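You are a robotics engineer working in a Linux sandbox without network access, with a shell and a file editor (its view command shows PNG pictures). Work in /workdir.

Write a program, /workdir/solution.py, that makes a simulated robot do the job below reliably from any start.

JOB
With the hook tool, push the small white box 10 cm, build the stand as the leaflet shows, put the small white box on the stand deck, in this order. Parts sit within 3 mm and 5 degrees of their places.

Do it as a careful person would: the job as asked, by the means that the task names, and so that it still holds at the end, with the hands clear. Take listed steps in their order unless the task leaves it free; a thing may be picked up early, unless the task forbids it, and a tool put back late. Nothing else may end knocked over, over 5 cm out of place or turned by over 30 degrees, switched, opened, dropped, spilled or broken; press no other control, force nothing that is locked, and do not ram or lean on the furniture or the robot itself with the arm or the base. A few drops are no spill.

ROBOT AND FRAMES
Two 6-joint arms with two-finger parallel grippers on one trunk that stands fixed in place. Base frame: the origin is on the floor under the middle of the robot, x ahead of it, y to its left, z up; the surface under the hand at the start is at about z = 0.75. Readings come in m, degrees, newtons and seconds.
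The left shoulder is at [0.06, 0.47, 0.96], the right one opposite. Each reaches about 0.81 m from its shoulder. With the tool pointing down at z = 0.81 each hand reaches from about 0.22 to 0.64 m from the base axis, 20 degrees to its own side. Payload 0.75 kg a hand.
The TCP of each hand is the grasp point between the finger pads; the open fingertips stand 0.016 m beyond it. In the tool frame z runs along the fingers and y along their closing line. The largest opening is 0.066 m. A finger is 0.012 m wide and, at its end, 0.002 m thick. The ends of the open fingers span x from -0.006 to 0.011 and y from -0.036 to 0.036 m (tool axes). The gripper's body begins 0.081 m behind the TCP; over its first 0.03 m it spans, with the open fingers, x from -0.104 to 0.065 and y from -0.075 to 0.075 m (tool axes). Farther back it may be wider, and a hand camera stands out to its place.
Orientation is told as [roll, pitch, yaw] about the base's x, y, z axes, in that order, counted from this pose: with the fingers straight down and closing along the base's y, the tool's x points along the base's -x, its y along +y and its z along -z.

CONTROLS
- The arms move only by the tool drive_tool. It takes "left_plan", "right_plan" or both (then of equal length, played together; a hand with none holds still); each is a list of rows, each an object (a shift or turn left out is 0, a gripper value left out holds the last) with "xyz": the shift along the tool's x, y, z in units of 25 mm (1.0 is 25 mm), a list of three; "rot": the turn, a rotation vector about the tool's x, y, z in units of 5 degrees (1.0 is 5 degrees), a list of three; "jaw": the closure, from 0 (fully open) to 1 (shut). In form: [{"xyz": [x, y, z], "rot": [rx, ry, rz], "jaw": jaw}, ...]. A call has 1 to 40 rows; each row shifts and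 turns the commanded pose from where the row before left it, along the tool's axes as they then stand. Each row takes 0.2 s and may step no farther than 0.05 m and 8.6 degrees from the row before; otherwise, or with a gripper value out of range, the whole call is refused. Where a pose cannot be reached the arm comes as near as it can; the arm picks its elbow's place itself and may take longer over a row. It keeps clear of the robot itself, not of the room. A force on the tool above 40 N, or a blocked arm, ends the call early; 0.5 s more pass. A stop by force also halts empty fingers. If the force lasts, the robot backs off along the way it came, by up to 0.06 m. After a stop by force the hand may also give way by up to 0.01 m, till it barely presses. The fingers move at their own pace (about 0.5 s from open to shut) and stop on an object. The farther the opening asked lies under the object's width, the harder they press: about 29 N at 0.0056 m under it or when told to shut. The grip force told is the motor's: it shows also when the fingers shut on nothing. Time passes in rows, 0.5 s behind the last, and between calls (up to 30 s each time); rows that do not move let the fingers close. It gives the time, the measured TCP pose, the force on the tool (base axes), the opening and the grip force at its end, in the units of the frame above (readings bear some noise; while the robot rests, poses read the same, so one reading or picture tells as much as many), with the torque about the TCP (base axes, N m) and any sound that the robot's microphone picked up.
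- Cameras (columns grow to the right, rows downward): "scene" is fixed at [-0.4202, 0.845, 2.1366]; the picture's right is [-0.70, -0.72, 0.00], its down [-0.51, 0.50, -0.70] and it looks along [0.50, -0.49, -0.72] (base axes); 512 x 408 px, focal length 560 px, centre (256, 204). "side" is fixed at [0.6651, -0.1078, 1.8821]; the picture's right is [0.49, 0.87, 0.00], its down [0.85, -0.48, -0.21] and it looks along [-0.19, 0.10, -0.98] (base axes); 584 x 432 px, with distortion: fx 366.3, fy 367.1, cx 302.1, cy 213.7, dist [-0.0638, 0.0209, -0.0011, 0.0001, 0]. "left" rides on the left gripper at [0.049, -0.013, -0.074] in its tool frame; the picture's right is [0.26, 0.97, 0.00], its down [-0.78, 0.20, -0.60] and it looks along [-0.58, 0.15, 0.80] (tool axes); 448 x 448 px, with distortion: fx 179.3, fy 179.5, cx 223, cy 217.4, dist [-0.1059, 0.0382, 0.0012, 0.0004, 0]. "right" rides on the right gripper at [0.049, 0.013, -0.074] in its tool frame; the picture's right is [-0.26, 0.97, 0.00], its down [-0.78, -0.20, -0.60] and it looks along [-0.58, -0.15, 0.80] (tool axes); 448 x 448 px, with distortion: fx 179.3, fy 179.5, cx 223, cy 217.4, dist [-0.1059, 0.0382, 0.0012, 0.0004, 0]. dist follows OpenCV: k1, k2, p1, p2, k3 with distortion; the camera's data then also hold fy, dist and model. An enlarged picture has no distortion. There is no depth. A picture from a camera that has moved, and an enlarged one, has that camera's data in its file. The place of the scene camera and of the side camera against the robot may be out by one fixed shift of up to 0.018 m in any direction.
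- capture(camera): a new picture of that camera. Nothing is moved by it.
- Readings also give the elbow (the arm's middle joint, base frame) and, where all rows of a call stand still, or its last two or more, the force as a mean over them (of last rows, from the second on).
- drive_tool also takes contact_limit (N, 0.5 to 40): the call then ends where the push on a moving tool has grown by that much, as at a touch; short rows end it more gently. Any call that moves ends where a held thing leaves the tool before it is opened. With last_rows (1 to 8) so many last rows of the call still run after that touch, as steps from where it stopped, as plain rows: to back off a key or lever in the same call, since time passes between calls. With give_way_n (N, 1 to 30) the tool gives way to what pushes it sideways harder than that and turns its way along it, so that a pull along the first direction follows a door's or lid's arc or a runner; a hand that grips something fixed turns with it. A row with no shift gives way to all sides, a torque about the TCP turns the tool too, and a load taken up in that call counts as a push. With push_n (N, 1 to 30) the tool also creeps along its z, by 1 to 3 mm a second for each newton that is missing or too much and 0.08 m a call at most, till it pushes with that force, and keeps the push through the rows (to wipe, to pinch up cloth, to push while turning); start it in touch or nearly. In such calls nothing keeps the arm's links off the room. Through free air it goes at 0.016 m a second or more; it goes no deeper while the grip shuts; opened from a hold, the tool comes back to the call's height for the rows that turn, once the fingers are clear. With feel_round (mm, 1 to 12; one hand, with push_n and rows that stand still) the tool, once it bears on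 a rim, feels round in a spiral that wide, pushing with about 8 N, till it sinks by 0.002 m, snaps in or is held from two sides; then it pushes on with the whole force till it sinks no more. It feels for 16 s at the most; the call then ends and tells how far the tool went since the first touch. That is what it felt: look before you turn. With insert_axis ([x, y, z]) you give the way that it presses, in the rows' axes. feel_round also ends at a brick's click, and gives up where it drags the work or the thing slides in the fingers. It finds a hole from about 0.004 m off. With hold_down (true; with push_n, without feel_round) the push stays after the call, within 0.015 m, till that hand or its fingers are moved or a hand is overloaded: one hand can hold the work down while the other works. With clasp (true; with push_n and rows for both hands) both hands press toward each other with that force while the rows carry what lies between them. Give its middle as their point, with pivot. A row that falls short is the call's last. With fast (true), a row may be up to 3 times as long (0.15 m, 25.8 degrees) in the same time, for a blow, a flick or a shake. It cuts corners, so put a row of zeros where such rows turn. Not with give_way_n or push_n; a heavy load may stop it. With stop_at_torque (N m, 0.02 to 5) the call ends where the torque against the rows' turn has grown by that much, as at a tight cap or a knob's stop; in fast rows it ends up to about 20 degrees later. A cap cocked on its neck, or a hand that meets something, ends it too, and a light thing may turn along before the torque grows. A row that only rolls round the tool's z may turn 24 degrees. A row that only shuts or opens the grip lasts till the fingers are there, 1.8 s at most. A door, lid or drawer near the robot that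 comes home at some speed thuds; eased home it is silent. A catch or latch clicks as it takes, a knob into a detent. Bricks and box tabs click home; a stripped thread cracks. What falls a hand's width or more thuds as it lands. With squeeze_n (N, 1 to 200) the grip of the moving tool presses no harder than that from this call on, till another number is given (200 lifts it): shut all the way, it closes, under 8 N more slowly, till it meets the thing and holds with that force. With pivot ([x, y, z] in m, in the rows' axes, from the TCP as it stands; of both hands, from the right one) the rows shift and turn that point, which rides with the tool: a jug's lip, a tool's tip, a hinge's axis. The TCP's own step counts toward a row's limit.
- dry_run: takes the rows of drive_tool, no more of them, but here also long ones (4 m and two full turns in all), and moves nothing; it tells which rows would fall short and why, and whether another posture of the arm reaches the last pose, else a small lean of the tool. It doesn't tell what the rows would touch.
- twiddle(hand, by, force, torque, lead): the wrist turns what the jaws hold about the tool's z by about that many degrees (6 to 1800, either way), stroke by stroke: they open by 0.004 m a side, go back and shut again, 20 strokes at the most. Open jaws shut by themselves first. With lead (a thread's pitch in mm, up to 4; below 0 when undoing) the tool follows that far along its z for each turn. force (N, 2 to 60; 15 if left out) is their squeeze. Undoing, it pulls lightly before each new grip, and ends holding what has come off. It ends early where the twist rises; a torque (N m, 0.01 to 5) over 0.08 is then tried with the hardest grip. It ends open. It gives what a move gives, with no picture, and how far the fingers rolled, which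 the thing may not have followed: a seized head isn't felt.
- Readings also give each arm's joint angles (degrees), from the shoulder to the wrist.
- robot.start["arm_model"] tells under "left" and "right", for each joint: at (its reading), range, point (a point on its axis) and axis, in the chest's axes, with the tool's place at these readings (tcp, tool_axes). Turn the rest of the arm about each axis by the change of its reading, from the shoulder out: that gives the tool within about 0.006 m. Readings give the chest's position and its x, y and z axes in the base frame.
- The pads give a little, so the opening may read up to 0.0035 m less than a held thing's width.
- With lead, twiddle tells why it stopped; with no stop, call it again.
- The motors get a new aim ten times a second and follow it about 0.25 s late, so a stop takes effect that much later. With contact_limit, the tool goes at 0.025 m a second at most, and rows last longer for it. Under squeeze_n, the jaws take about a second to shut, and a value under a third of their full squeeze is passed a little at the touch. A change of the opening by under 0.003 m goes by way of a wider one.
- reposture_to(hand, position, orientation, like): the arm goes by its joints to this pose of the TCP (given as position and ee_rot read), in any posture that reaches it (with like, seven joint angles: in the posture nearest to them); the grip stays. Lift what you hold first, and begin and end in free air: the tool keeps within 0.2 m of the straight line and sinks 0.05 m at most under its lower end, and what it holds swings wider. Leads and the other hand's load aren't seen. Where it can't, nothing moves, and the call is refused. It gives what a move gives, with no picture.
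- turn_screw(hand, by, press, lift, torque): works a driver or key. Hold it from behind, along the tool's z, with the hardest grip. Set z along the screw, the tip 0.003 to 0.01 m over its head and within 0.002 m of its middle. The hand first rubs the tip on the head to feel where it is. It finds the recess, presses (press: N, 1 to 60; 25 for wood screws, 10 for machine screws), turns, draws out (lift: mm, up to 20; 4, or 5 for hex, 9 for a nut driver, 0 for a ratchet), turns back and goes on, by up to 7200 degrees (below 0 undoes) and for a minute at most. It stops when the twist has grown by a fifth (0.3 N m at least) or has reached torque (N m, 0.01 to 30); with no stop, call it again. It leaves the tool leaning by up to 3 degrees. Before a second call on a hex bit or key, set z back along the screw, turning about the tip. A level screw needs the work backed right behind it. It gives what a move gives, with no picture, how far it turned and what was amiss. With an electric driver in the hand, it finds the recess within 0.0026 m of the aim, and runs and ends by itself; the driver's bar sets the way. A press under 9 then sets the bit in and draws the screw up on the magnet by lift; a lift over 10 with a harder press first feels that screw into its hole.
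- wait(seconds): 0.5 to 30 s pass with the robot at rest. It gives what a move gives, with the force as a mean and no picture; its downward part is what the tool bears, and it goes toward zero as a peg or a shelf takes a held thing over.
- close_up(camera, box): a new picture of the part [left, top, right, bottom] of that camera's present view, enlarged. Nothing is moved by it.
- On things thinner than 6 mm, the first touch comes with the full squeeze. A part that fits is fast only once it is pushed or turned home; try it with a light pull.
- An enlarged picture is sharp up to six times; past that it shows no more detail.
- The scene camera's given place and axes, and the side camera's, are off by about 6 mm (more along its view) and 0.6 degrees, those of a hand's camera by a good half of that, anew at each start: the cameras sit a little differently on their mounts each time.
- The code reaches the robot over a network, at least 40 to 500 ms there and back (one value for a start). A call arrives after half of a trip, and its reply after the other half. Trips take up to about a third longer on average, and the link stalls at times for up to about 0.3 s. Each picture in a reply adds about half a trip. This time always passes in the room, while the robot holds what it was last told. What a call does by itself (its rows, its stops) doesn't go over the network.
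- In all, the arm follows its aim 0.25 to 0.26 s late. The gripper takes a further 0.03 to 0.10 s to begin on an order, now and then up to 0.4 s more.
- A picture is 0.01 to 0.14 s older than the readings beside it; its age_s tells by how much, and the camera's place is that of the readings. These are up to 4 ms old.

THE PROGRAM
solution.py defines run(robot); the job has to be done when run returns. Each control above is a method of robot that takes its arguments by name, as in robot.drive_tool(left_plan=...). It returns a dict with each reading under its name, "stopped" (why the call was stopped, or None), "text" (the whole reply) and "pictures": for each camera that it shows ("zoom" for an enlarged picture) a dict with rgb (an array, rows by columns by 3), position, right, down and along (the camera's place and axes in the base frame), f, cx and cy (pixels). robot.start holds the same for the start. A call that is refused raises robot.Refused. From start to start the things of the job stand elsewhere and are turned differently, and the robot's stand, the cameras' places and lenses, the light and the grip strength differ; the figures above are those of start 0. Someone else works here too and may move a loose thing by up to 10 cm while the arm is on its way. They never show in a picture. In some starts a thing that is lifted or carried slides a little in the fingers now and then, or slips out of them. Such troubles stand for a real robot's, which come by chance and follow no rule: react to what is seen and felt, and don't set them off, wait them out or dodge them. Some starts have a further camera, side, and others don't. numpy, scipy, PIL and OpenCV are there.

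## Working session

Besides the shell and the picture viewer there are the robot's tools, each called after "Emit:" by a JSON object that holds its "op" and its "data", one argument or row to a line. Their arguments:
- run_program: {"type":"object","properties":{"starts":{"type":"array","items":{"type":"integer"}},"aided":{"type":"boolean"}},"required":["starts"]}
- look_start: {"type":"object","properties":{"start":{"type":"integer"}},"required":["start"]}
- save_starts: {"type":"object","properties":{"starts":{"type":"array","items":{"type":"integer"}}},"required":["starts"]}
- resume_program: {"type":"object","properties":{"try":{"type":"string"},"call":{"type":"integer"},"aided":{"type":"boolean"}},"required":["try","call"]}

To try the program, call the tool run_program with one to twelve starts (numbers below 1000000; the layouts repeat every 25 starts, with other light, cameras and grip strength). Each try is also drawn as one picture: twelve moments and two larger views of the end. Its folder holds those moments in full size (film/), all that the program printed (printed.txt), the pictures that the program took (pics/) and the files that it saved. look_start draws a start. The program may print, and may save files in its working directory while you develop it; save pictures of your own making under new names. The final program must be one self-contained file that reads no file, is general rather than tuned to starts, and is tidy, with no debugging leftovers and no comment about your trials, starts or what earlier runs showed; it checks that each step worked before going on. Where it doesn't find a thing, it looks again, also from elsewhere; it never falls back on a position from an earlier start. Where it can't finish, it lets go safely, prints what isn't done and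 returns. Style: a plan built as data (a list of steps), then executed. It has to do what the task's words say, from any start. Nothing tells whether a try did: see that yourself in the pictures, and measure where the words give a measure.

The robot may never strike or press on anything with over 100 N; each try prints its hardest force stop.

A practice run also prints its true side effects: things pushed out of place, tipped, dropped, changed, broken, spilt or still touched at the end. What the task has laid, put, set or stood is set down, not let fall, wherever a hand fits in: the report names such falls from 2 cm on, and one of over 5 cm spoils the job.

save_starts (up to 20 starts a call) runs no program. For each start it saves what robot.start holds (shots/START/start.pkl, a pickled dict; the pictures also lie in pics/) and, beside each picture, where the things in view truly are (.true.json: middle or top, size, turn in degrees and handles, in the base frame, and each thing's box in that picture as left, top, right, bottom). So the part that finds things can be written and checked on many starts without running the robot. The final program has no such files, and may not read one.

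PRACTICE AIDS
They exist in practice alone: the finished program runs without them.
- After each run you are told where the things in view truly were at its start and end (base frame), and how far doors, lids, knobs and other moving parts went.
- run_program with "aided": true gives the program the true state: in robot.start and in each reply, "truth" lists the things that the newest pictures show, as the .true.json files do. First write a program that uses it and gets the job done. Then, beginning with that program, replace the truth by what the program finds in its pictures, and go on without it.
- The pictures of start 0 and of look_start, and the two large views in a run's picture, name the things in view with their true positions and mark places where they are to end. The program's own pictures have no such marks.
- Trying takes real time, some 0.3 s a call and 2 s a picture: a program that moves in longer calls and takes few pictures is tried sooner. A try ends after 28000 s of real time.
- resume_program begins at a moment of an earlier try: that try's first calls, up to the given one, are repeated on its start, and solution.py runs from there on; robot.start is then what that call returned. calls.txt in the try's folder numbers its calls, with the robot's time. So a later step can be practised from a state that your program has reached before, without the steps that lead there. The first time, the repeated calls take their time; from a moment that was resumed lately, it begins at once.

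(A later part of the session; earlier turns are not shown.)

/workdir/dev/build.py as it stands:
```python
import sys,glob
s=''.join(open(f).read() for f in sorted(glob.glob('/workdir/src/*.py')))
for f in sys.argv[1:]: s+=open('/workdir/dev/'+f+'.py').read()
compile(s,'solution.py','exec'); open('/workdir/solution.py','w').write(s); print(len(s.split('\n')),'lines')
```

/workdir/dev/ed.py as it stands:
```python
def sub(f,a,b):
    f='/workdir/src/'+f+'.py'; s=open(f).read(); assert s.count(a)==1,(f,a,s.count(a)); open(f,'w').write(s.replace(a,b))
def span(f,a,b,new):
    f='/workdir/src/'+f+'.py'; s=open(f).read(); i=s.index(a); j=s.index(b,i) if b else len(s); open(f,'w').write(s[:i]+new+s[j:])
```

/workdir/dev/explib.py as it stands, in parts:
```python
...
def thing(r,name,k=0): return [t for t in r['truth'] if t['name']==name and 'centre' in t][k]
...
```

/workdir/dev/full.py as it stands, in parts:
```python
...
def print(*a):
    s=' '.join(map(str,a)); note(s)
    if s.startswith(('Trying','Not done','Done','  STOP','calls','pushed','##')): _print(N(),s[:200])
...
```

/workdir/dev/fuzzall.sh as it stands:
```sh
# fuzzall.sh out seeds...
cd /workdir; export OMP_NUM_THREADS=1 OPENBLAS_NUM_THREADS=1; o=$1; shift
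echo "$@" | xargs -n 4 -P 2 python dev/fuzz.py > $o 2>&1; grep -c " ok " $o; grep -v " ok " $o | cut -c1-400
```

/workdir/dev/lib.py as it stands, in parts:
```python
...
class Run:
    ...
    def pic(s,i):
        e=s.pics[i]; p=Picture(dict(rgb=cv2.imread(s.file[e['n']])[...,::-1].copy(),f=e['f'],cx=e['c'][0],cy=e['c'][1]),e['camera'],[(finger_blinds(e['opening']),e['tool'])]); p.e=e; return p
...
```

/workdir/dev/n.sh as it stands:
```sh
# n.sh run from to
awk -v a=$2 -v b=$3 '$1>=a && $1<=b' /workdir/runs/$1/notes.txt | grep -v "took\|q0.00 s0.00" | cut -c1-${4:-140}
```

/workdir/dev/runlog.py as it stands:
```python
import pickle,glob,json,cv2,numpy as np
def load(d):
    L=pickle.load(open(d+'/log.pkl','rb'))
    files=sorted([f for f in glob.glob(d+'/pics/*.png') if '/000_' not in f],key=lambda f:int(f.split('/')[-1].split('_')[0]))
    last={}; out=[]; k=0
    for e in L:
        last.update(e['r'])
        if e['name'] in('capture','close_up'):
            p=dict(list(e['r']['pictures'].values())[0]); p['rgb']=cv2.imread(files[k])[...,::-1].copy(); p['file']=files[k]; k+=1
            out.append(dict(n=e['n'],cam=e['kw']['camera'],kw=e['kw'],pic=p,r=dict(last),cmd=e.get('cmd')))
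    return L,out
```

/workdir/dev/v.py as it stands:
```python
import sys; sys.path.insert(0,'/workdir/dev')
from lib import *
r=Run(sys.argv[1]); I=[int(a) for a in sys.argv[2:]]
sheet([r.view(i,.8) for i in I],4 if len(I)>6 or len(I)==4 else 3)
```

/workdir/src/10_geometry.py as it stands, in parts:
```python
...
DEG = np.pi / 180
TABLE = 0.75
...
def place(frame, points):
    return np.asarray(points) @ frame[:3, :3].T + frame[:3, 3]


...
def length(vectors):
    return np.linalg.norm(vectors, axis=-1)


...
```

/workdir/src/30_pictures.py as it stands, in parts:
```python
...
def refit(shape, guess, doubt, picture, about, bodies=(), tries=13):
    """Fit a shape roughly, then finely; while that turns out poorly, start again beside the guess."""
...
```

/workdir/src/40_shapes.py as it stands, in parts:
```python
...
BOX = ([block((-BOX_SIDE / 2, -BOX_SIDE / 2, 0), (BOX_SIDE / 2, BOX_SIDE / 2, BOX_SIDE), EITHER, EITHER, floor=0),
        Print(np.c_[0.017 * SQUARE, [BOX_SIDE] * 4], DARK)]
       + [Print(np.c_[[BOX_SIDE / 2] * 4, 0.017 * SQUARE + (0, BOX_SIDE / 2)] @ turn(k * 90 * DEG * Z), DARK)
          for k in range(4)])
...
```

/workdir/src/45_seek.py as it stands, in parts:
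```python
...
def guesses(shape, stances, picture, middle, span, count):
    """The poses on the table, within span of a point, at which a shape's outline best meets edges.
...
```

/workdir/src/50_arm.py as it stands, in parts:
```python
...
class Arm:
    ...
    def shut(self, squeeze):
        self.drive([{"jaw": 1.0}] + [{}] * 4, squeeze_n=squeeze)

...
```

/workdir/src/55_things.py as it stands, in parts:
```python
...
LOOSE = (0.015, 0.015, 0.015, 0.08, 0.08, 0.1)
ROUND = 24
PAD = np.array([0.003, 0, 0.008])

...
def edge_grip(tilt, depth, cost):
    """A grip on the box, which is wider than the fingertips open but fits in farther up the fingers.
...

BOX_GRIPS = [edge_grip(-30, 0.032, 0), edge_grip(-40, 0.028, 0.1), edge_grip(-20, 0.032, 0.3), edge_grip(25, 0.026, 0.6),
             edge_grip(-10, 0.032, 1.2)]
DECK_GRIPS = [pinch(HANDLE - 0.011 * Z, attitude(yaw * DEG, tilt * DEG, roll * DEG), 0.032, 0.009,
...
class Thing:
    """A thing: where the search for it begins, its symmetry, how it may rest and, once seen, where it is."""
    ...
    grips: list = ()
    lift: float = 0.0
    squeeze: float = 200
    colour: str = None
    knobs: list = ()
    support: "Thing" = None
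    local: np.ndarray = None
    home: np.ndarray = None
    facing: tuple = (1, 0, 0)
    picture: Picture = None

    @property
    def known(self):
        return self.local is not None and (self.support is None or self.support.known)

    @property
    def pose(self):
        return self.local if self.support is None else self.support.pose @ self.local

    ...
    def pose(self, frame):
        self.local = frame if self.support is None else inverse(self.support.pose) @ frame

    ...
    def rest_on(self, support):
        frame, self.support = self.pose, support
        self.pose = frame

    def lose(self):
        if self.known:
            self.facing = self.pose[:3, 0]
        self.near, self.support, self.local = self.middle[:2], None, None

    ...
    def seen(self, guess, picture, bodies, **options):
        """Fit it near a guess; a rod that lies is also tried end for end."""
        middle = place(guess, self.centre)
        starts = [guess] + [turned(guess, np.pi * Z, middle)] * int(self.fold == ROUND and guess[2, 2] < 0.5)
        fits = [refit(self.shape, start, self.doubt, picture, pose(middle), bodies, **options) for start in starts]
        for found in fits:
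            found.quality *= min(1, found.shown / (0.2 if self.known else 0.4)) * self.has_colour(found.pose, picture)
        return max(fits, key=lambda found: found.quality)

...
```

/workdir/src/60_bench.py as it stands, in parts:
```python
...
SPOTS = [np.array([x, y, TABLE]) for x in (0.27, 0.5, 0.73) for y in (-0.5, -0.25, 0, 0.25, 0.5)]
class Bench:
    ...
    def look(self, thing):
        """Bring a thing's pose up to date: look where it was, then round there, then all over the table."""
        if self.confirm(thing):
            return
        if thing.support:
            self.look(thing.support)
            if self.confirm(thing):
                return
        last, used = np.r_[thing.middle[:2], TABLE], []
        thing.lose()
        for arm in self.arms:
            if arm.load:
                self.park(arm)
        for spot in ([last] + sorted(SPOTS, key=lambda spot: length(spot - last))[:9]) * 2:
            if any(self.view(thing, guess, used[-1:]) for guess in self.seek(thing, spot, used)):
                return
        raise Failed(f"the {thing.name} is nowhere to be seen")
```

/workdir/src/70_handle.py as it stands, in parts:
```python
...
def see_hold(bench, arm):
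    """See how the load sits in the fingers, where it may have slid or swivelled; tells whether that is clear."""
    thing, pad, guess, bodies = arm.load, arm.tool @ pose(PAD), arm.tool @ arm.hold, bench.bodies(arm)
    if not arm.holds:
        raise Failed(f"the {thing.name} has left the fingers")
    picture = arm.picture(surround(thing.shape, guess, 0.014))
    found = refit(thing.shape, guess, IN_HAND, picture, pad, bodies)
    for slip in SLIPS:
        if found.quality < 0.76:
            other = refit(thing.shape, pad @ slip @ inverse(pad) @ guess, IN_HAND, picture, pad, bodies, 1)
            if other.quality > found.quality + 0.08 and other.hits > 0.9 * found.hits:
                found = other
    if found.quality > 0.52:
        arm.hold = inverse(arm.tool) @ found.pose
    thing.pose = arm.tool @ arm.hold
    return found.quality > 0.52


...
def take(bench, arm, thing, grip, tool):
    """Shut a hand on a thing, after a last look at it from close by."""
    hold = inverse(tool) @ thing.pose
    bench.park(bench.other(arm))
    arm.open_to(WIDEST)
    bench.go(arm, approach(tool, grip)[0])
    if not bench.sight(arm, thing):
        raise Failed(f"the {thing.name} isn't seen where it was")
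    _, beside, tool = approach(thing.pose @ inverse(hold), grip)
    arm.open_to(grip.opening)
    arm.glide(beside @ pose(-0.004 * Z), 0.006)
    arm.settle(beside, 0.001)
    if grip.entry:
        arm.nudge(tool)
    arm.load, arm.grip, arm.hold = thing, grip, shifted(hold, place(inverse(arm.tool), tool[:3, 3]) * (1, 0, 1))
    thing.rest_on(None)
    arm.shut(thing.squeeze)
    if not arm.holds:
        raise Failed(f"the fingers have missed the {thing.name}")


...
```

Emit:
{"op": "run_program", "data": {
  "starts": [103,71,44,40],
  "aided": true
}}

```text
start 103: the program ran to its end; ended at 1464 s after 601 calls; force stops 0; side effects: none; picture: runs/023_start103/film.png
truly, at the start (base frame, m): hook tool middle [0.828, 0.224, 0.771], turned -80.0 degrees; small white box middle [0.554, 0.174, 0.784], turned 46.0 degrees; stand base middle [0.497, -0.034, 0.764], turned 61.0 degrees; stand deck middle [0.577, -0.356, 0.78], turned 129.0 degrees; stand leg middle [0.53, 0.477, 0.794], turned -79.0 degrees; stand leg middle [0.549, 0.375, 0.794], turned -79.0 degrees; stand leg middle [0.422, 0.457, 0.794], turned -79.0 degrees; stand leg middle [0.441, 0.354, 0.794], turned -79.0 degrees; red marker post middle [0.381, -0.267, 0.787], turned -86.0 degrees; green marker post middle [0.414, -0.172, 0.776], turned 179.0 degrees; blue marker post middle [0.451, -0.489, 0.77], turned -102.0 degrees; stand deck top [0.579, -0.353, 0.771], turned 129.0 degrees; deck tray middle [0.461, -0.322, 0.758], turned -86.0 degrees; leg tray middle [0.485, 0.416, 0.76], turned -79.0 degrees
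truly, at the end (base frame, m): hook tool middle [0.791, 0.225, 0.771], turned -80.0 degrees; small white box middle [0.392, 0.172, 0.784], turned -107.0 degrees; stand base middle [0.497, -0.034, 0.764], turned 61.0 degrees; stand deck middle [0.577, -0.356, 0.78], turned 129.0 degrees; stand leg middle [0.53, 0.477, 0.794], turned -79.0 degrees; stand leg middle [0.549, 0.375, 0.794], turned -79.0 degrees; stand leg middle [0.422, 0.457, 0.794], turned -79.0 degrees; stand leg middle [0.441, 0.354, 0.794], turned -79.0 degrees; red marker post middle [0.381, -0.267, 0.787], turned -86.0 degrees; green marker post middle [0.414, -0.172, 0.776], turned 179.0 degrees; blue marker post middle [0.451, -0.489, 0.77], turned -102.0 degrees; stand deck top [0.579, -0.353, 0.771], turned 129.0 degrees; leg tray middle [0.485, 0.416, 0.76], turned -79.0 degrees; deck tray middle [0.461, -0.322, 0.758], turned -86.0 degrees; table scale tare button middle [0.544, 0.62, 0.769], slid to -0.0 (shut 0.0, open 0.002)
truly, parts that move: table scale tare button slides from 0 (shut) to 2 (open) mm: -0 at the start, -0 to -0 on the way, -0 at the end; test lamp switch turns from -7 (shut) to 7 (open) degrees: 7 at the start, 7 to 7 on the way, 7 at the end
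257 pushed 108.9
307 ## grip 0 w61.1 [0.3 -0.0 -0.4 0.3 0.7 0.2]
340 ## grip 1 w61.8 [-0.1 0.1 -0.2 -0.2 0.3 -0.2]
378 ## grip 2 w62.2 [0.1 -0.0 -0.2 0.1 0.5 0.1]
410 ## grip 3 w61.1 [-0.6 0.0 -0.6 -0.1 -1.3 0.0]
441 ## grip 0 w61.4 [-1.4 1.4 -2.1 -2.2 2.8 2.9]
476 ## grip 1 w61.1 [-2.5 2.0 -3.5 -2.4 3.9 0.9]
539 ## righted err[4.7 -5.2 -1.1] y139 t0
599 ## righted err[4.5 -5.7 -1.1] y-107 t0
601 Done.
601 calls 601 pics 128 clock 1463.6 cpu 287

start 71: the program ran to its end; ended at 1375 s after 513 calls; force stops 0; side effects: none; picture: runs/023_start71/film.png
truly, at the start (base frame, m): hook tool middle [0.692, 0.278, 0.771], turned -78.0 degrees; small white box middle [0.715, 0.405, 0.784], turned -85.0 degrees; stand base middle [0.407, 0.092, 0.764], turned 96.0 degrees; stand deck middle [0.54, -0.175, 0.773], turned -82.0 degrees; stand leg middle [0.428, 0.441, 0.794], turned -92.0 degrees; stand leg middle [0.425, 0.338, 0.794], turned -92.0 degrees; stand leg middle [0.318, 0.444, 0.794], turned -92.0 degrees; stand leg middle [0.315, 0.34, 0.794], turned -92.0 degrees; red marker post middle [0.295, -0.284, 0.787], turned -90.0 degrees; green marker post middle [0.354, -0.155, 0.776], turned -45.0 degrees; blue marker post middle [0.354, -0.304, 0.774], turned 30.0 degrees; stand deck top [0.536, -0.176, 0.765], turned -82.0 degrees; leg tray middle [0.371, 0.391, 0.76], turned -92.0 degrees; deck tray middle [0.37, -0.344, 0.758], turned -90.0 degrees
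truly, at the end (base frame, m): hook tool middle [0.732, 0.24, 0.771], turned -114.0 degrees; small white box middle [0.578, 0.432, 0.784], turned 132.0 degrees; stand base middle [0.407, 0.092, 0.764], turned 96.0 degrees; stand deck middle [0.54, -0.175, 0.773], turned -82.0 degrees; stand leg middle [0.428, 0.441, 0.794], turned -92.0 degrees; stand leg middle [0.425, 0.338, 0.794], turned -92.0 degrees; stand leg middle [0.318, 0.444, 0.794], turned -92.0 degrees; stand leg middle [0.315, 0.34, 0.794], turned -92.0 degrees; red marker post middle [0.295, -0.284, 0.787], turned -90.0 degrees; green marker post middle [0.354, -0.155, 0.776], turned -45.0 degrees; blue marker post middle [0.354, -0.304, 0.774], turned 30.0 degrees; stand deck top [0.536, -0.176, 0.765], turned -82.0 degrees; leg tray middle [0.371, 0.391, 0.76], turned -92.0 degrees; deck tray middle [0.37, -0.344, 0.758], turned -90.0 degrees; table scale tare button middle [0.444, 0.62, 0.769], slid to -0.0 (shut 0.0, open 0.002); table scale middle [0.53, 0.675, 0.759], turned -90.0 degrees
truly, parts that move: table scale tare button slides from 0 (shut) to 2 (open) mm: -0 at the start, -0 to -0 on the way, -0 at the end; test lamp switch turns from -7 (shut) to 7 (open) degrees: 7 at the start, 7 to 7 on the way, 7 at the end
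166 pushed 106.5
222 ## grip 0 w61.6 [0.3 -0.0 -0.5 1.2 0.9 1.2]
253 ## grip 1 w61.6 [1.0 0.4 -1.0 -0.1 2.1 1.0]
291 ## grip 2 w61.2 [-0.8 1.0 -1.2 -1.4 2.4 2.0]
324 ## grip 3 w60.8 [-0.6 1.2 -0.2 -1.9 -1.2 0.4]
355 ## grip 0 w61.6 [0.2 0.0 -0.3 -0.0 0.9 0.0]
388 ## grip 1 w61.2 [1.0 0.5 -2.9 -0.8 5.1 -0.9]
437 Trying to tip the box: the box has swivelled in the fingers.
454 ## righted err[-3.9 1.9 -2.2] y150 t0
511 ## righted err[-3.4 2.1 -2.0] y132 t0
513 Done.
513 calls 513 pics 108 clock 1374.6 cpu 298

start 44: the program ran to its end; ended at 1824 s after 695 calls; force stops 1, the hardest at 40 N; side effects: white box tipped; white box was dropped, not set down; picture: runs/023_start44/film.png
truly, at the start (base frame, m): hook tool middle [0.708, 0.252, 0.771], turned -82.0 degrees; small white box middle [0.712, 0.293, 0.784], turned -78.0 degrees; stand base middle [0.434, 0.046, 0.764], turned 100.0 degrees; stand deck middle [0.437, -0.412, 0.782], turned 59.0 degrees; stand leg middle [0.439, 0.461, 0.794], turned -87.0 degrees; stand leg middle [0.444, 0.357, 0.794], turned -87.0 degrees; stand leg middle [0.329, 0.456, 0.794], turned -87.0 degrees; stand leg middle [0.334, 0.352, 0.794], turned -87.0 degrees; red marker post middle [0.296, -0.293, 0.787], turned -96.0 degrees; green marker post middle [0.299, -0.132, 0.776], turned -179.0 degrees; blue marker post middle [0.336, -0.179, 0.77], turned 123.0 degrees; stand deck top [0.441, -0.414, 0.773], turned 59.0 degrees; deck tray middle [0.364, -0.361, 0.758], turned -96.0 degrees; leg tray middle [0.387, 0.406, 0.76], turned -87.0 degrees
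truly, at the end (base frame, m): hook tool middle [0.672, 0.291, 0.771], turned -130.0 degrees; small white box middle [0.327, 0.268, 0.792], turned -106.0 degrees; stand base middle [0.434, 0.046, 0.764], turned 100.0 degrees; stand deck middle [0.437, -0.412, 0.782], turned 59.0 degrees; stand leg middle [0.439, 0.461, 0.794], turned -87.0 degrees; stand leg middle [0.444, 0.357, 0.794], turned -87.0 degrees; stand leg middle [0.329, 0.456, 0.794], turned -87.0 degrees; stand leg middle [0.334, 0.352, 0.794], turned -87.0 degrees; red marker post middle [0.296, -0.293, 0.787], turned -96.0 degrees; green marker post middle [0.299, -0.132, 0.776], turned -179.0 degrees; blue marker post middle [0.336, -0.179, 0.77], turned 123.0 degrees; stand deck top [0.441, -0.414, 0.773], turned 59.0 degrees; leg tray middle [0.387, 0.406, 0.76], turned -87.0 degrees; deck tray middle [0.364, -0.361, 0.758], turned -96.0 degrees; table scale tare button middle [0.444, 0.62, 0.769], slid to -0.0 (shut 0.0, open 0.002); table scale middle [0.53, 0.675, 0.759], turned -90.0 degrees
truly, parts that move: table scale tare button slides from 0 (shut) to 2 (open) mm: -0 at the start, -0 to -0 on the way, -0 at the end; test lamp switch turns from -7 (shut) to 7 (open) degrees: 7 at the start, 7 to 7 on the way, 7 at the end; mailer box lid turns from 0 (shut) to 125 (open) degrees: -0 at the start, -0 to -0 on the way, -0 at the end
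168 pushed 104.2
223 ## grip 0 w60.5 [-0.2 0.0 -0.1 -0.2 0.5 -0.4]
256 ## grip 1 w61.6 [4.3 0.1 -1.9 0.6 3.8 1.5]
295 ## grip 2 w61.3 [-2.4 1.8 -2.2 -1.8 3.3 3.5]
327 ## grip 3 w60.5 [2.3 2.2 -3.1 -2.2 -4.1 -4.8]
345   STOP 345 stopped in row 13 (left hand): the held thing left the tool; the commanded pose is now the measured one
346 Trying to carry the box: the left arm was stopped (stopped in row 13 (left hand): the held thing left the tool; the commanded pose is now the measured one).
405   STOP 405 stopped in row 17 (left hand): the held thing left the tool; the commanded pose is now the measured one
406 Trying to carry the box: the left arm was stopped (stopped in row 17 (left hand): the held thing left the tool; the commanded pose is now the measured one).
480 Trying to carry the box: the box is nowhere to be seen.
553 Trying to carry the box: the box is nowhere to be seen.
623 Trying to carry the box: the box is nowhere to be seen.
658   STOP 658 stopped in row 5 (left hand): the force on the tool passed its limit at 40 N (the readings are from after the stop); the commanded pose is now the measured one
693 Trying to carry the box: the box is nowhere to be seen.
695 Not done: carry the box; carry the box; tip the box; tip the box
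695 calls 695 pics 169 clock 1823.5 cpu 468

start 40: the program ran to its end; ended at 1316 s after 576 calls; force stops 0; side effects: none; picture: runs/023_start40/film.png
truly, at the start (base frame, m): hook tool middle [0.711, 0.318, 0.771], turned -75.0 degrees; small white box middle [0.761, 0.348, 0.784], turned -96.0 degrees; stand base middle [0.438, 0.177, 0.764], turned -8.0 degrees; stand deck middle [0.469, -0.206, 0.78], turned -148.0 degrees; stand leg middle [0.435, 0.479, 0.794], turned -98.0 degrees; stand leg middle [0.42, 0.376, 0.794], turned -98.0 degrees; stand leg middle [0.326, 0.494, 0.794], turned -98.0 degrees; stand leg middle [0.311, 0.391, 0.794], turned -98.0 degrees; red marker post middle [0.289, -0.268, 0.787], turned -80.0 degrees; green marker post middle [0.369, -0.029, 0.776], turned 82.0 degrees; blue marker post middle [0.236, -0.063, 0.77], turned -149.0 degrees; stand deck top [0.466, -0.202, 0.772], turned -148.0 degrees; leg tray middle [0.373, 0.435, 0.76], turned -98.0 degrees; deck tray middle [0.374, -0.314, 0.758], turned -80.0 degrees; box stand leaflet middle [0.73, -0.208, 0.883], turned -83.0 degrees
truly, at the end (base frame, m): hook tool middle [0.674, 0.32, 0.771], turned -74.0 degrees; small white box middle [0.3, 0.038, 0.784], turned 24.0 degrees; stand base middle [0.438, 0.177, 0.764], turned -8.0 degrees; stand deck middle [0.469, -0.206, 0.78], turned -148.0 degrees; stand leg middle [0.435, 0.479, 0.794], turned -98.0 degrees; stand leg middle [0.42, 0.376, 0.794], turned -98.0 degrees; stand leg middle [0.326, 0.494, 0.794], turned -98.0 degrees; stand leg middle [0.311, 0.391, 0.794], turned -98.0 degrees; red marker post middle [0.289, -0.268, 0.787], turned -80.0 degrees; green marker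 post middle [0.369, -0.029, 0.776], turned 82.0 degrees; blue marker post middle [0.236, -0.063, 0.77], turned -149.0 degrees; stand deck top [0.466, -0.202, 0.772], turned -148.0 degrees; leg tray middle [0.373, 0.435, 0.76], turned -98.0 degrees; deck tray middle [0.374, -0.314, 0.758], turned -80.0 degrees; table scale tare button middle [0.444, 0.67, 0.769], slid to -0.0 (shut 0.0, open 0.002); table scale middle [0.53, 0.725, 0.759], turned -90.0 degrees
truly, parts that move: table scale tare button slides from 0 (shut) to 2 (open) mm: -0 at the start, -0 to -0 on the way, -0 at the end; test lamp switch turns from -7 (shut) to 7 (open) degrees: 7 at the start, 7 to 7 on the way, 7 at the end
195 pushed 106.7
247 ## grip 0 w61.7 [-2.4 0.3 -0.5 -0.8 3.8 -0.5]
278 ## grip 1 w62.0 [0.1 -0.1 -2.0 0.5 3.0 -3.3]
309 ## grip 2 w61.7 [0.2 0.0 -0.2 0.3 1.0 0.4]
332   STOP 332 stopped in row 19 (left hand): the held thing left the tool; the commanded pose is now the measured one
333 Trying to carry the box: the left arm was stopped (stopped in row 19 (left hand): the held thing left the tool; the commanded pose is now the measured one).
377 ## no grip 3
409 ## grip 0 w60.0 [0.2 -0.0 -0.4 -0.1 0.5 -0.2]
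444 ## grip 1 w61.9 [0.6 0.1 -0.4 -0.6 0.9 -1.0]
507 ## righted err[0.6 1.0 -0.9] y-30 t0
574 ## righted err[0.4 1.4 -1.4] y24 t0
576 Done.
576 calls 576 pics 122 clock 1315.8 cpu 335
```

```bash
cd /workdir
cat > dev/boxmoves.py <<'E'
import sys; sys.path.insert(0,'/workdir/dev')
from lib import *
for d in sorted(sum((glob.glob('/workdir/runs/'+a) for a in sys.argv[1:]),[])):
    r=Run(d); out=[]
    for h in('left','right'):
      on=False
      for k,c in enumerate(r.calls):
        P=c['kw'].get(h+'_plan')
        if not P and c['kw'].get('hand')!=h: continue
        w,f=c['r'][h+'_grip_width']*1e3,c['r'][h+'_grip_force']
        if P and c['kw'].get('squeeze_n',200)<100: on=True; out.append('\n %d %s w%.1f/%.1f'%(k+1,h[0],w,f)); pw=w,f; continue
        if P and 'jaw' in P[0]: on=False
        if on and P:
            v=max(length(p.get('xyz',[0])) for p in P)*25
            out.append('[%dr v%.0f%s]'%(len(P),v,' STOP'+c['r']['stopped'][14:18] if c['r']['stopped'] else ''))
        if on and (w,f)!=pw: out.append('%.1f/%.1f'%(w,f)); pw=w,f
    print(r.name,' '.join(out))
E
python dev/boxmoves.py '023*' 020_start71 019_start44 | cut -c1-260
```

```text
019_start44 
 634 l w60.8/9.9 [11r v24 STOP 11 ] 29.1/0.0 8.4/0.0 [4r v29] 0.6/0.0 
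 689 l w60.2/10.1 [11r v23] 60.2/11.0 [23r v35] 60.2/10.3 60.2/9.9 [5r v21] 60.2/10.3 [8r v4] 60.2/10.5 [7r v2] 60.2/10.1
020_start71 
 619 l w61.6/9.7 [11r v19] [33r v36 STOP 18 ] 36.3/0.1 11.3/0.1 
 646 l w60.8/9.7 [11r v19] [36r v32] 60.8/9.5 60.8/9.6 [5r v19] 60.8/10.1 60.8/9.7 [8r v4] 60.8/9.6 [7r v3] 60.8/10.1
023_start103 
 291 l w61.8/10.4 [11r v16] 61.1/11.1 [30r v20] 61.1/10.7 61.1/10.5 [26r v23] 61.1/11.0 61.1/11.3 [8r v4] 61.1/10.7 61.1/10.8 [7r v2] 61.1/11.2 
 324 l w61.8/10.1 [11r v13] 61.8/10.6 [28r v27] 61.8/10.8 61.8/10.3 [34r v22] 61.8/10.0 61.8/10.4 [7r v4] 61.8/9.9 [7r v2] 61.8/10.4 
 360 l w62.2/9.7 [11r v15] 62.2/10.0 [23r v23] 62.2/9.8 62.2/10.8 [28r v21] 62.2/11.2 62.2/10.4 [8r v4] 62.2/9.8 62.2/11.1 62.2/10.4 [7r v19] 62.2/10.2 
 393 l w61.1/10.8 [11r v20] 61.1/10.3 [25r v23] 61.1/10.4 61.1/10.2 [40r v14] 61.1/10.4 [1r v1] 61.1/10.1 61.1/10.2 [8r v4] 61.1/10.3 [7r v4] 61.1/9.8 
 425 l w61.4/9.8 [11r v6] [25r v24] 60.7/10.9 60.7/10.2 [34r v14] 60.7/10.4 60.7/11.0 [8r v4] 60.7/10.9 [6r v2] 60.7/11.0 
 460 l w62.2/10.4 [11r v12] 61.1/11.3 [28r v27] 61.1/11.0 61.1/10.7 [30r v24] 59.9/10.6 59.9/11.1 [8r v11] 59.9/10.2 59.9/10.5 [7r v2] 59.9/11.1 
 493 l w61.8/9.7 [11r v15] 61.8/9.8 [19r v23] 61.8/10.3 61.8/10.0 [7r v5] 61.8/10.4 61.8/10.3 61.8/10.2 [7r v10] 61.8/9.8 
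 523 l w61.4/10.1 [11r v16] 61.4/9.8 [25r v25] 61.4/10.2 61.4/9.9 [8r v4] 61.4/10.2 61.4/9.8 [7r v2] 61.4/10.2 
 554 l w60.7/9.6 [11r v5] 60.7/10.2 [40r v24] 60.7/10.3 [3r v5] 60.7/9.7 60.7/10.2 [7r v5] 60.7/9.8 [6r v3] 60.7/9.6 
 583 l w62.2/10.0 [11r v17] 62.2/10.3 [20r v26] 61.1/10.9 61.1/10.4 [7r v5] 61.1/10.5 61.1/10.9 [7r v2]
023_start40 
 231 l w61.7/8.8 [11r v6] 61.7/9.1 [31r v20] 61.7/9.5 61.7/8.7 [38r v23] 61.2/8.9 61.2/9.2 [8r v4] 61.2/8.9 61.2/8.7 [6r v4] 61.2/8.9 
 262 l w62.0/9.0 [11r v17] [29r v24] 61.4/9.3 61.4/9.6 [29r v25] 61.4/8.6 61.4/9.8 [7r v5] 61.4/9.1 61.4/8.9 [7r v2] 61.4/9.3 
 293 l w61.7/8.2 [11r v17] 61.7/9.2 [33r v23] 61.7/9.1 61.7/9.2 [33r v23] 61.7/9.4 61.7/9.0 [8r v4] 61.7/8.8 61.7/8.6 [7r v3] 61.7/8.7 
 326 l w60.7/9.7 [11r v23] 60.7/9.3 [32r v29] 58.1/9.5 58.1/9.8 [31r v31 STOP 19 ] 52.5/0.1 40.6/0.1 
 358 l w60.9/8.8 [11r v5] 60.9/9.1 [40r v22] 60.9/8.9 [3r v6] 60.9/8.5 60.9/8.7 [7r v4] 60.9/9.1 60.9/8.6 60.9/8.4 [7r v15] 60.9/9.0 
 390 l w60.0/9.6 [11r v6] 60.0/9.3 [36r v23] 60.0/8.9 60.0/9.9 [40r v12] 60.0/9.3 [22r v12] 60.0/9.2 60.0/8.7 [7r v5] 60.0/8.9 60.0/9.3 60.0/9.1 [7r v22] 
 426 l w61.9/8.9 [11r v20] 61.9/8.8 [29r v24] 61.9/9.2 [29r v24] 61.9/9.3 61.9/8.9 [8r v4] 61.9/9.1 61.9/8.9 61.9/8.8 [7r v20] 61.9/9.3 
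 459 l w61.8/8.9 [11r v18] 61.8/9.0 [40r v23] 61.8/9.1 [29r v30] 61.8/9.6 61.8/8.9 [8r v5] 61.8/9.2 61.8/8.9 [7r v2] 61.8/8.8 
 490 l w61.6/8.5 [11r v17] 61.6/8.8 [40r v25] 60.8/8.9 [13r v27] 60.8/9.1 60.8/9.0 [7r v4] 60.8/9.1 60.8/9.0 [7r v2] 60.8/8.7 
 522 l w61.4/9.2 [11r v5] 61.4/8.7 [40r v19] 61.4/8.6 [33r v10] 61.4/8.8 61.4/9.3 [7r v5] 61.4/8.9 61.3/8.5 [6r v18] 61.4/9.3 
 555 l w61.7/9.1 [11r v17] 61.7/8.7 [40r v24] [1r v2] 61.7/9.2 61.7/9.0 [7r v4] 61.7/8.7 61.7/8.4 61.7/8.9 [6r v18]
023_start44 
 204 l w60.5/9.8 [11r v5] 60.5/9.1 [35r v18] 60.5/9.2 60.5/9.4 [40r v15] 60.5/9.2 [1r v1] 60.5/10.0 60.5/9.6 [8r v4] 60.5/8.8 60.5/10.1 60.5/9.3 [7r v5] 60.5/9.4 
 240 l w61.6/10.4 [11r v11] 61.6/9.8 [28r v21] 61.6/10.1 61.6/10.3 [28r v20] 61.6/9.7 61.6/9.4 [8r v4] 61.6/9.7 61.6/10.3 [7r v2] 61.6/9.7 
 275 l w61.3/9.7 [11r v11] 61.3/9.9 [23r v25] 59.9/9.6 59.9/9.5 [25r v25] 59.9/9.4 59.9/9.2 [7r v5] 59.9/9.8 59.9/8.9 59.9/9.3 59.9/9.8 [7r v13] 59.9/9.1 
 310 l w60.5/10.1 [11r v17] 60.5/10.4 [23r v25] 59.1/10.9 59.1/11.0 [40r v15] 58.2/10.8 [6r v7] 58.2/10.3 58.2/10.6 [8r v5] 58.2/10.9 58.2/10.6 [7r v2] 58.2/10.8 
 342 l w61.9/9.9 [11r v16] 61.9/10.1 [36r v24 STOP 13 ] 32.2/0.4 9.0/0.0 
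 372 l w61.0/9.9 [11r v5] 61.0/9.8 [40r v21] 61.0/10.2 61.0/9.8 [7r v5] 61.0/10.0 61.0/10.4 [7r v2] 61.0/10.3 
 402 l w61.6/9.9 [11r v11] 61.6/9.6 [26r v22 STOP 17 ] 34.7/0.0 12.6/0.1
023_start71 
 204 l w61.6/9.3 [11r v21] 61.6/9.6 [32r v20] 61.6/9.2 61.6/9.6 [39r v18] 61.6/9.1 61.6/9.4 [7r v5] 61.6/9.3 61.6/9.1 [7r v12] 61.6/9.0 
 237 l w61.6/9.2 [11r v21] 61.6/9.5 [24r v21] 61.6/9.2 61.6/9.4 [24r v25] 61.6/9.3 [7r v6] 61.6/8.6 61.6/9.7 [7r v2] 61.6/9.1 
 273 l w61.2/9.4 [11r v5] 61.2/9.1 [26r v21] 61.2/9.2 61.2/8.9 [39r v14] 60.5/9.5 60.5/9.3 [8r v10] 60.5/9.6 60.5/9.8 60.5/9.5 [6r v22] 60.5/9.4 
 308 l w60.8/10.1 [11r v25] 60.8/10.0 [24r v21] 60.8/9.7 60.8/9.8 [31r v20] 60.5/9.7 [8r v5] 60.5/9.5 [6r v5] 60.5/9.4 
 339 l w61.6/9.3 [11r v23] [27r v21] 61.6/9.6 [25r v21] 61.6/9.8 61.6/9.9 [8r v4] 61.6/9.7 61.6/9.3 [7r v2] 61.6/8.6 
 372 l w61.2/9.5 [11r v20] 61.2/9.1 [25r v20] 61.2/9.3 61.2/9.5 [24r v25] 60.8/10.2 60.8/9.6 [8r v4] 60.8/9.9 60.8/10.7 [6r v4] 60.8/10.2 
 405 l w61.2/8.7 [11r v20] 61.2/8.8 [30r v26] 61.6/9.7 61.6/9.9 [7r v4] 61.6/9.1 61.6/9.2 [7r v4] 61.6/9.6 
 435 l w61.6/9.6 [11r v19] 60.8/10.7 [11r v5] 60.8/10.2 [40r v29] 60.8/9.7 [4r v10] 60.8/9.9 [7r v5] 60.8/9.7 60.8/9.8 [7r v2] 60.8/10.3 
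 467 l w61.2/8.8 [11r v19] 61.2/9.2 [27r v25] 61.2/9.3 61.2/9.5 [8r v4] 61.2/9.2 61.2/9.0 [6r v3] 
 495 l w61.6/9.1 [11r v19] 61.6/9.6 [26r v26] 60.8/10.0 60.8/9.7 [7r v5] 60.8/9.9 60.8/9.7 [7r v2]
```

```bash
cd /workdir; bash dev/n.sh 023_start44 400 450 150; bash dev/n.sh 023_start71 425 454 170; python dev/v.py 023_start44 89 90 91 92 93 94
```

```text
404 p87 hold l box q0.76 w61.6 [-0.3 1.1 -0.4 0.1 -0.2 1.4] err[5.0 -5.9 -0.4] y-121 t0
405   STOP 405 stopped in row 17 (left hand): the held thing left the tool; the commanded pose is now the measured one
406 Trying to carry the box: the left arm was stopped (stopped in row 17 (left hand): the held thing left the tool; the commanded pose is now the meas
406 release box at [352.8 333.4 920.6] [0.4 -0.5 -93.5] w12.6
415 p88 seek box at [352.5 333.7]: 0
418 p89 seek box at [270.0 250.0]: 0
421 p90 seek box at [500.0 250.0]: 0
424 p91 seek box at [270.0 500.0]: 0
427 p92 seek box at [500.0 500.0]: 0
432 p93 seek box at [270.0 0.0]: 0
435 p94 seek box at [500.0 0.0]: 0
440 p95 seek box at [730.0 250.0]: 0
443 p96 seek box at [730.0 500.0]: 0
446 p97 seek box at [730.0 0.0]: 0
449 p98 seek box at [352.5 333.7]: 0
426 p92 sight l box q0.73 s1.00 ok at [581.9 445.0 748.2] [0.3 -0.3 -143.9] d[1.8 0.6 3.1] err[-3.1 1.2 -1.8] y-54 t90
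432 settle 2 nudges, miss [0.4 -0.1 0.0 -0.1 0.1 0.1]
437 p93 hold l box q0.75 w60.8 [3.5 0.1 -4.3 0.6 23.5 0.2] err[-3.5 1.7 -1.8] y-54 t67
437 Trying to tip the box: the box has swivelled in the fingers.
439 p94 sight l box q0.72 s0.84 ok at [566.6 436.3 789.9] [0.7 -23.8 -144.5] d[-0.1 -0.1 -0.0] err[-3.5 1.6 -2.0] y-54 t67
443 p95 hold l box q0.72 w60.8 [-0.0 0.0 0.1 0.5 0.3 0.5] err[-3.1 2.0 -1.2] y150 t35
446 settle 1 nudges, miss [1.1 0.1 0.2 -0.3 0.1 -0.1]
447 release box at [610.5 467.1 776.7] [0.7 -55.1 59.3] w60.8
454 p96 sight l box q0.73 s1.00 ok at [582.0 415.7 747.8] [0.1 0.3 59.3] d[-1.7 -3.6 -2.2] err[-3.9 1.9 -2.2] y150 t0
454 ## righted err[-3.9 1.9 -2.2] y150 t0
454 == tip the box (1220 s)
```

View /tmp/a.png

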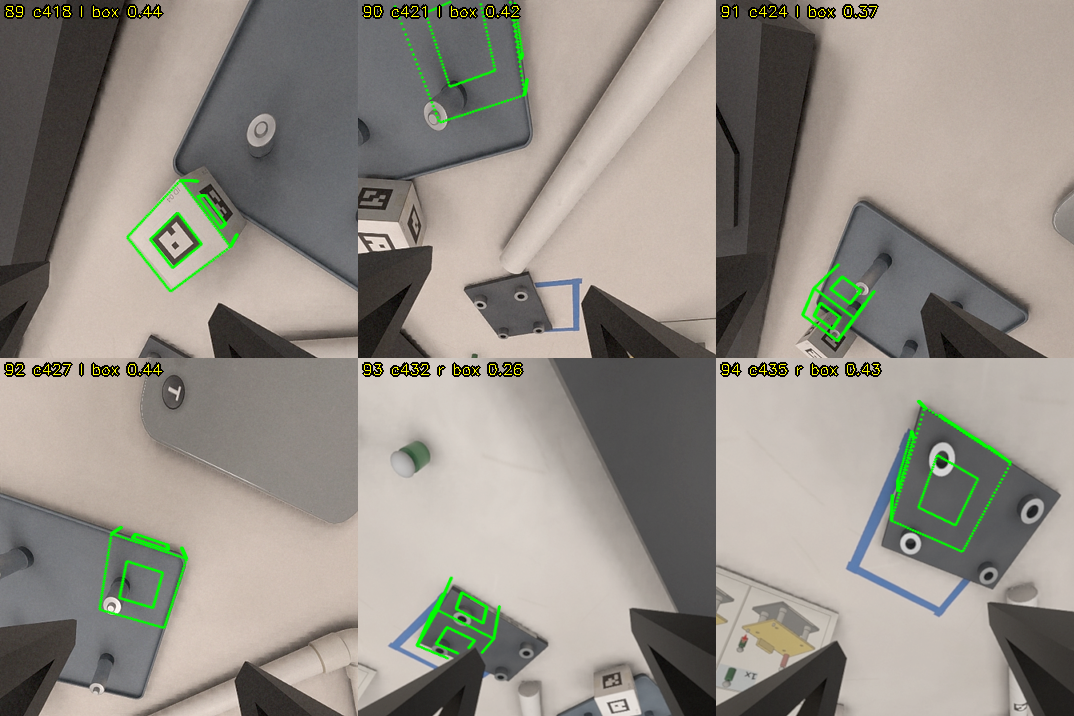

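```bash
cd /workdir; cat > /tmp/t.py <<'E'
import sys; sys.path.insert(0,'/workdir/dev')
from lib import *
r=Run('023_start44')
for i in (88,89,90,91,92,94,98,99,109,110):
    p=r.pic(i); spot=np.r_[p.e['points'][:2],TABLE]; box=Thing('box',BOX,(0,0),4); G=guesses(BOX,box.stances,p,spot,.15,8); o=[]
    for D in ((0.012,0.012,0.005,0.15,0.15,0.12),(0.015,0.015,0.008,0.25,0.25,0.15)):
      for tries in (1,13):
        box.doubt=D; f=max((box.seen(g,p,[],tries=tries) for g in G[:8 if tries==1 else 2]),key=lambda f:f.quality)
        o.append('%.2f %s t%.0f'%(f.quality,np.round((place(f.pose,box.centre)-(.327,.268,.792))*1e3).astype(int),np.arccos(f.pose[2,2])/DEG))
    print(i,' | '.join(o))
E
python /tmp/t.py
```

```text
88 0.99 [ 5 -6 -1] t12 | 0.99 [ 5 -6 -1] t12 | 0.99 [ 5 -6 -1] t12 | 0.99 [ 5 -6 -1] t12
89 0.99 [ 4 -6 -2] t12 | 0.99 [ 4 -6 -2] t12 | 0.99 [ 4 -6 -2] t12 | 0.99 [ 4 -6 -2] t12
90 0.41 [221  85 -12] t3 | 0.50 [13  6 -4] t14 | 0.44 [220  88  -8] t8 | 0.49 [13  6 -4] t14
91 0.39 [-12  81 -11] t2 | 0.39 [-12  81 -11] t2 | 0.37 [-12  94  -6] t3 | 0.37 [-12  94  -6] t3
92 0.46 [141 207 -18] t5 | 0.47 [137 209  -6] t7 | 0.49 [142 206 -31] t5 | 0.44 [142 207 -23] t4
94 0.41 [  91 -280  -10] t5 | 0.53 [  94 -281   -3] t7 | 0.43 [  91 -280  -12] t5 | 0.52 [  94 -281   -2] t7
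98 0.85 [ 5 -6 -1] t11 | 0.85 [ 5 -6 -1] t11 | 0.84 [ 5 -6 -1] t11 | 0.85 [ 5 -6 -1] t11
99 0.90 [ 5 -6 -2] t11 | 0.90 [ 5 -6 -2] t11 | 0.90 [ 5 -6 -2] t11 | 0.90 [ 5 -6 -2] t11
109 0.99 [ 4 -5 -1] t11 | 0.99 [ 4 -5 -1] t11 | 0.99 [ 4 -5 -1] t11 | 0.99 [ 4 -5 -1] t11
110 0.38 [142 135 -12] t6 | 0.41 [143 143 -17] t4 | 0.38 [143 137 -18] t7 | 0.37 [143 136 -19] t8
```

```bash
cd /workdir; cat > /tmp/e.py <<'E'
from ed import *
sub('55_things','ROUND = 24\n','FALLEN = (0.012, 0.012, 0.005, 0.15, 0.15, 0.12)\nROUND = 24\n')
sub('55_things','    facing: tuple = (1, 0, 0)\n','    facing: tuple = (1, 0, 0)\n    fallen: bool = False\n')
sub('55_things','''a rod that lies is also tried end for end."""
        middle = place(guess, self.centre)
''','''if it has fallen it may lean on something, and a rod that lies is tried end for end."""
        middle, doubt = place(guess, self.centre), np.maximum(self.doubt, FALLEN) if self.fallen else self.doubt
''')
sub('55_things','refit(self.shape, start, self.doubt,','refit(self.shape, start, doubt,')
sub('70_handle','''    if not arm.holds:
        thing.lose()
''','''    if not arm.holds:
        thing.lose()
        thing.fallen = grip not in thing.knobs
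''')
sub('70_handle','''    thing.rest_on(None)
    arm.shut(''','''    thing.rest_on(None)
    thing.fallen = False
    arm.shut(''')
sub('60_bench','''        for spot in ([last] + sorted(SPOTS, key=lambda spot: length(spot - last))[:9]) * 2:
''','''        spots = [last] + sorted(SPOTS, key=lambda spot: length(spot - last))[:9]
        for fallen, spot in itertools.product((thing.fallen, bool(thing.grips)), spots):
            thing.fallen = fallen
''')
sub('55_things','edge_grip(25, 0.026, 0.6),\n             edge_grip(-10, 0.032, 1.2)]','\n             edge_grip(25, 0.026, 0.9), edge_grip(-10, 0.032, 1.2)]')
sub('55_things','0.3), \n','0.3),\n')
E
cd dev; PYTHONPATH=. python /tmp/e.py; cd ..; timeout 570 bash dev/fuzzall.sh /tmp/z2 134 140 180 197 114 153 170 > /dev/null; sed -E 's/ leg:[^ ]*//g' /tmp/z2 | cut -c1-400
```

```text
114 ok 68s rows 2157 hook:l41/23>2 base:l39/20>15 [SLIP leg far.]>32 deck:r22/30>32 red :r0/25>26 gree:r1/24>34 blue:r0/24>28 box:l1/14>22 hook:l13/6>25
134 ok 82s rows 2590 hook:l36/12>26 [MOVED.] base:l111/11>14 deck:r7/26>29 red :r0/27>28 gree:r0/26>26 blue:r6/19>18 blue:r4/34>9 box:l1/11 [SLIP box.]>14 box:l16/0>26 box:l8/34>26 box:l0/30>25 hook:l17/23>7
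153 ok 88s rows 2270 hook:l41/14>26 base:l108/26>11 deck:r7/27>29 red :r0/27>23 gree:r0/26>26 blue:r10/25 [SLIP blue post far.]>29 blue:r7/17>3 blue:r8/32>22 box:l0/16>22 hook:l12/24>12
140 ok 92s rows 2367 hook:l46/15>15 base:l90/10>27 gree:r1/33>28 [SLIP leg.]>28 deck:r22/26>25 red :r0/27>29 gree:r1/28>35 blue:r0/23>29 box:l1/11>23 hook:l42/9>11
180 FAILED push the box with the hook 12s rows 677 hook:l50/13>15 hook:l50/15>16 hook:l50/16>21 [no grip on the hook suits a free way to push the box.] hook:l50/22>18 hook:l50/27>27 [no hand can reach the hook.]
170 ok 64s rows 2127 hook:l46/5>19 base:l117/24>22 [SLIP leg.]>30 deck:r8/11>24 red :r0/27>23 gree:r0/10>28 blue:r0/28>21 box:l1/12>31 hook:l13/10>21
197 ok 60s rows 2036 hook:l36/18>17 base:l84/13>16 deck:r7/32>30 red :r1/25>36 gree:r0/29>26 blue:r0/23>23 box:l1/14>27 hook:l17/17>13
```

```bash
cd /workdir && python dev/build.py && wc -l solution.py && awk 'length>125' solution.py | wc -l && python -m pyflakes solution.py 2>&1 | head
```

```text
2017 lines
2016 solution.py
1
python3.13: No module named pyflakes
```

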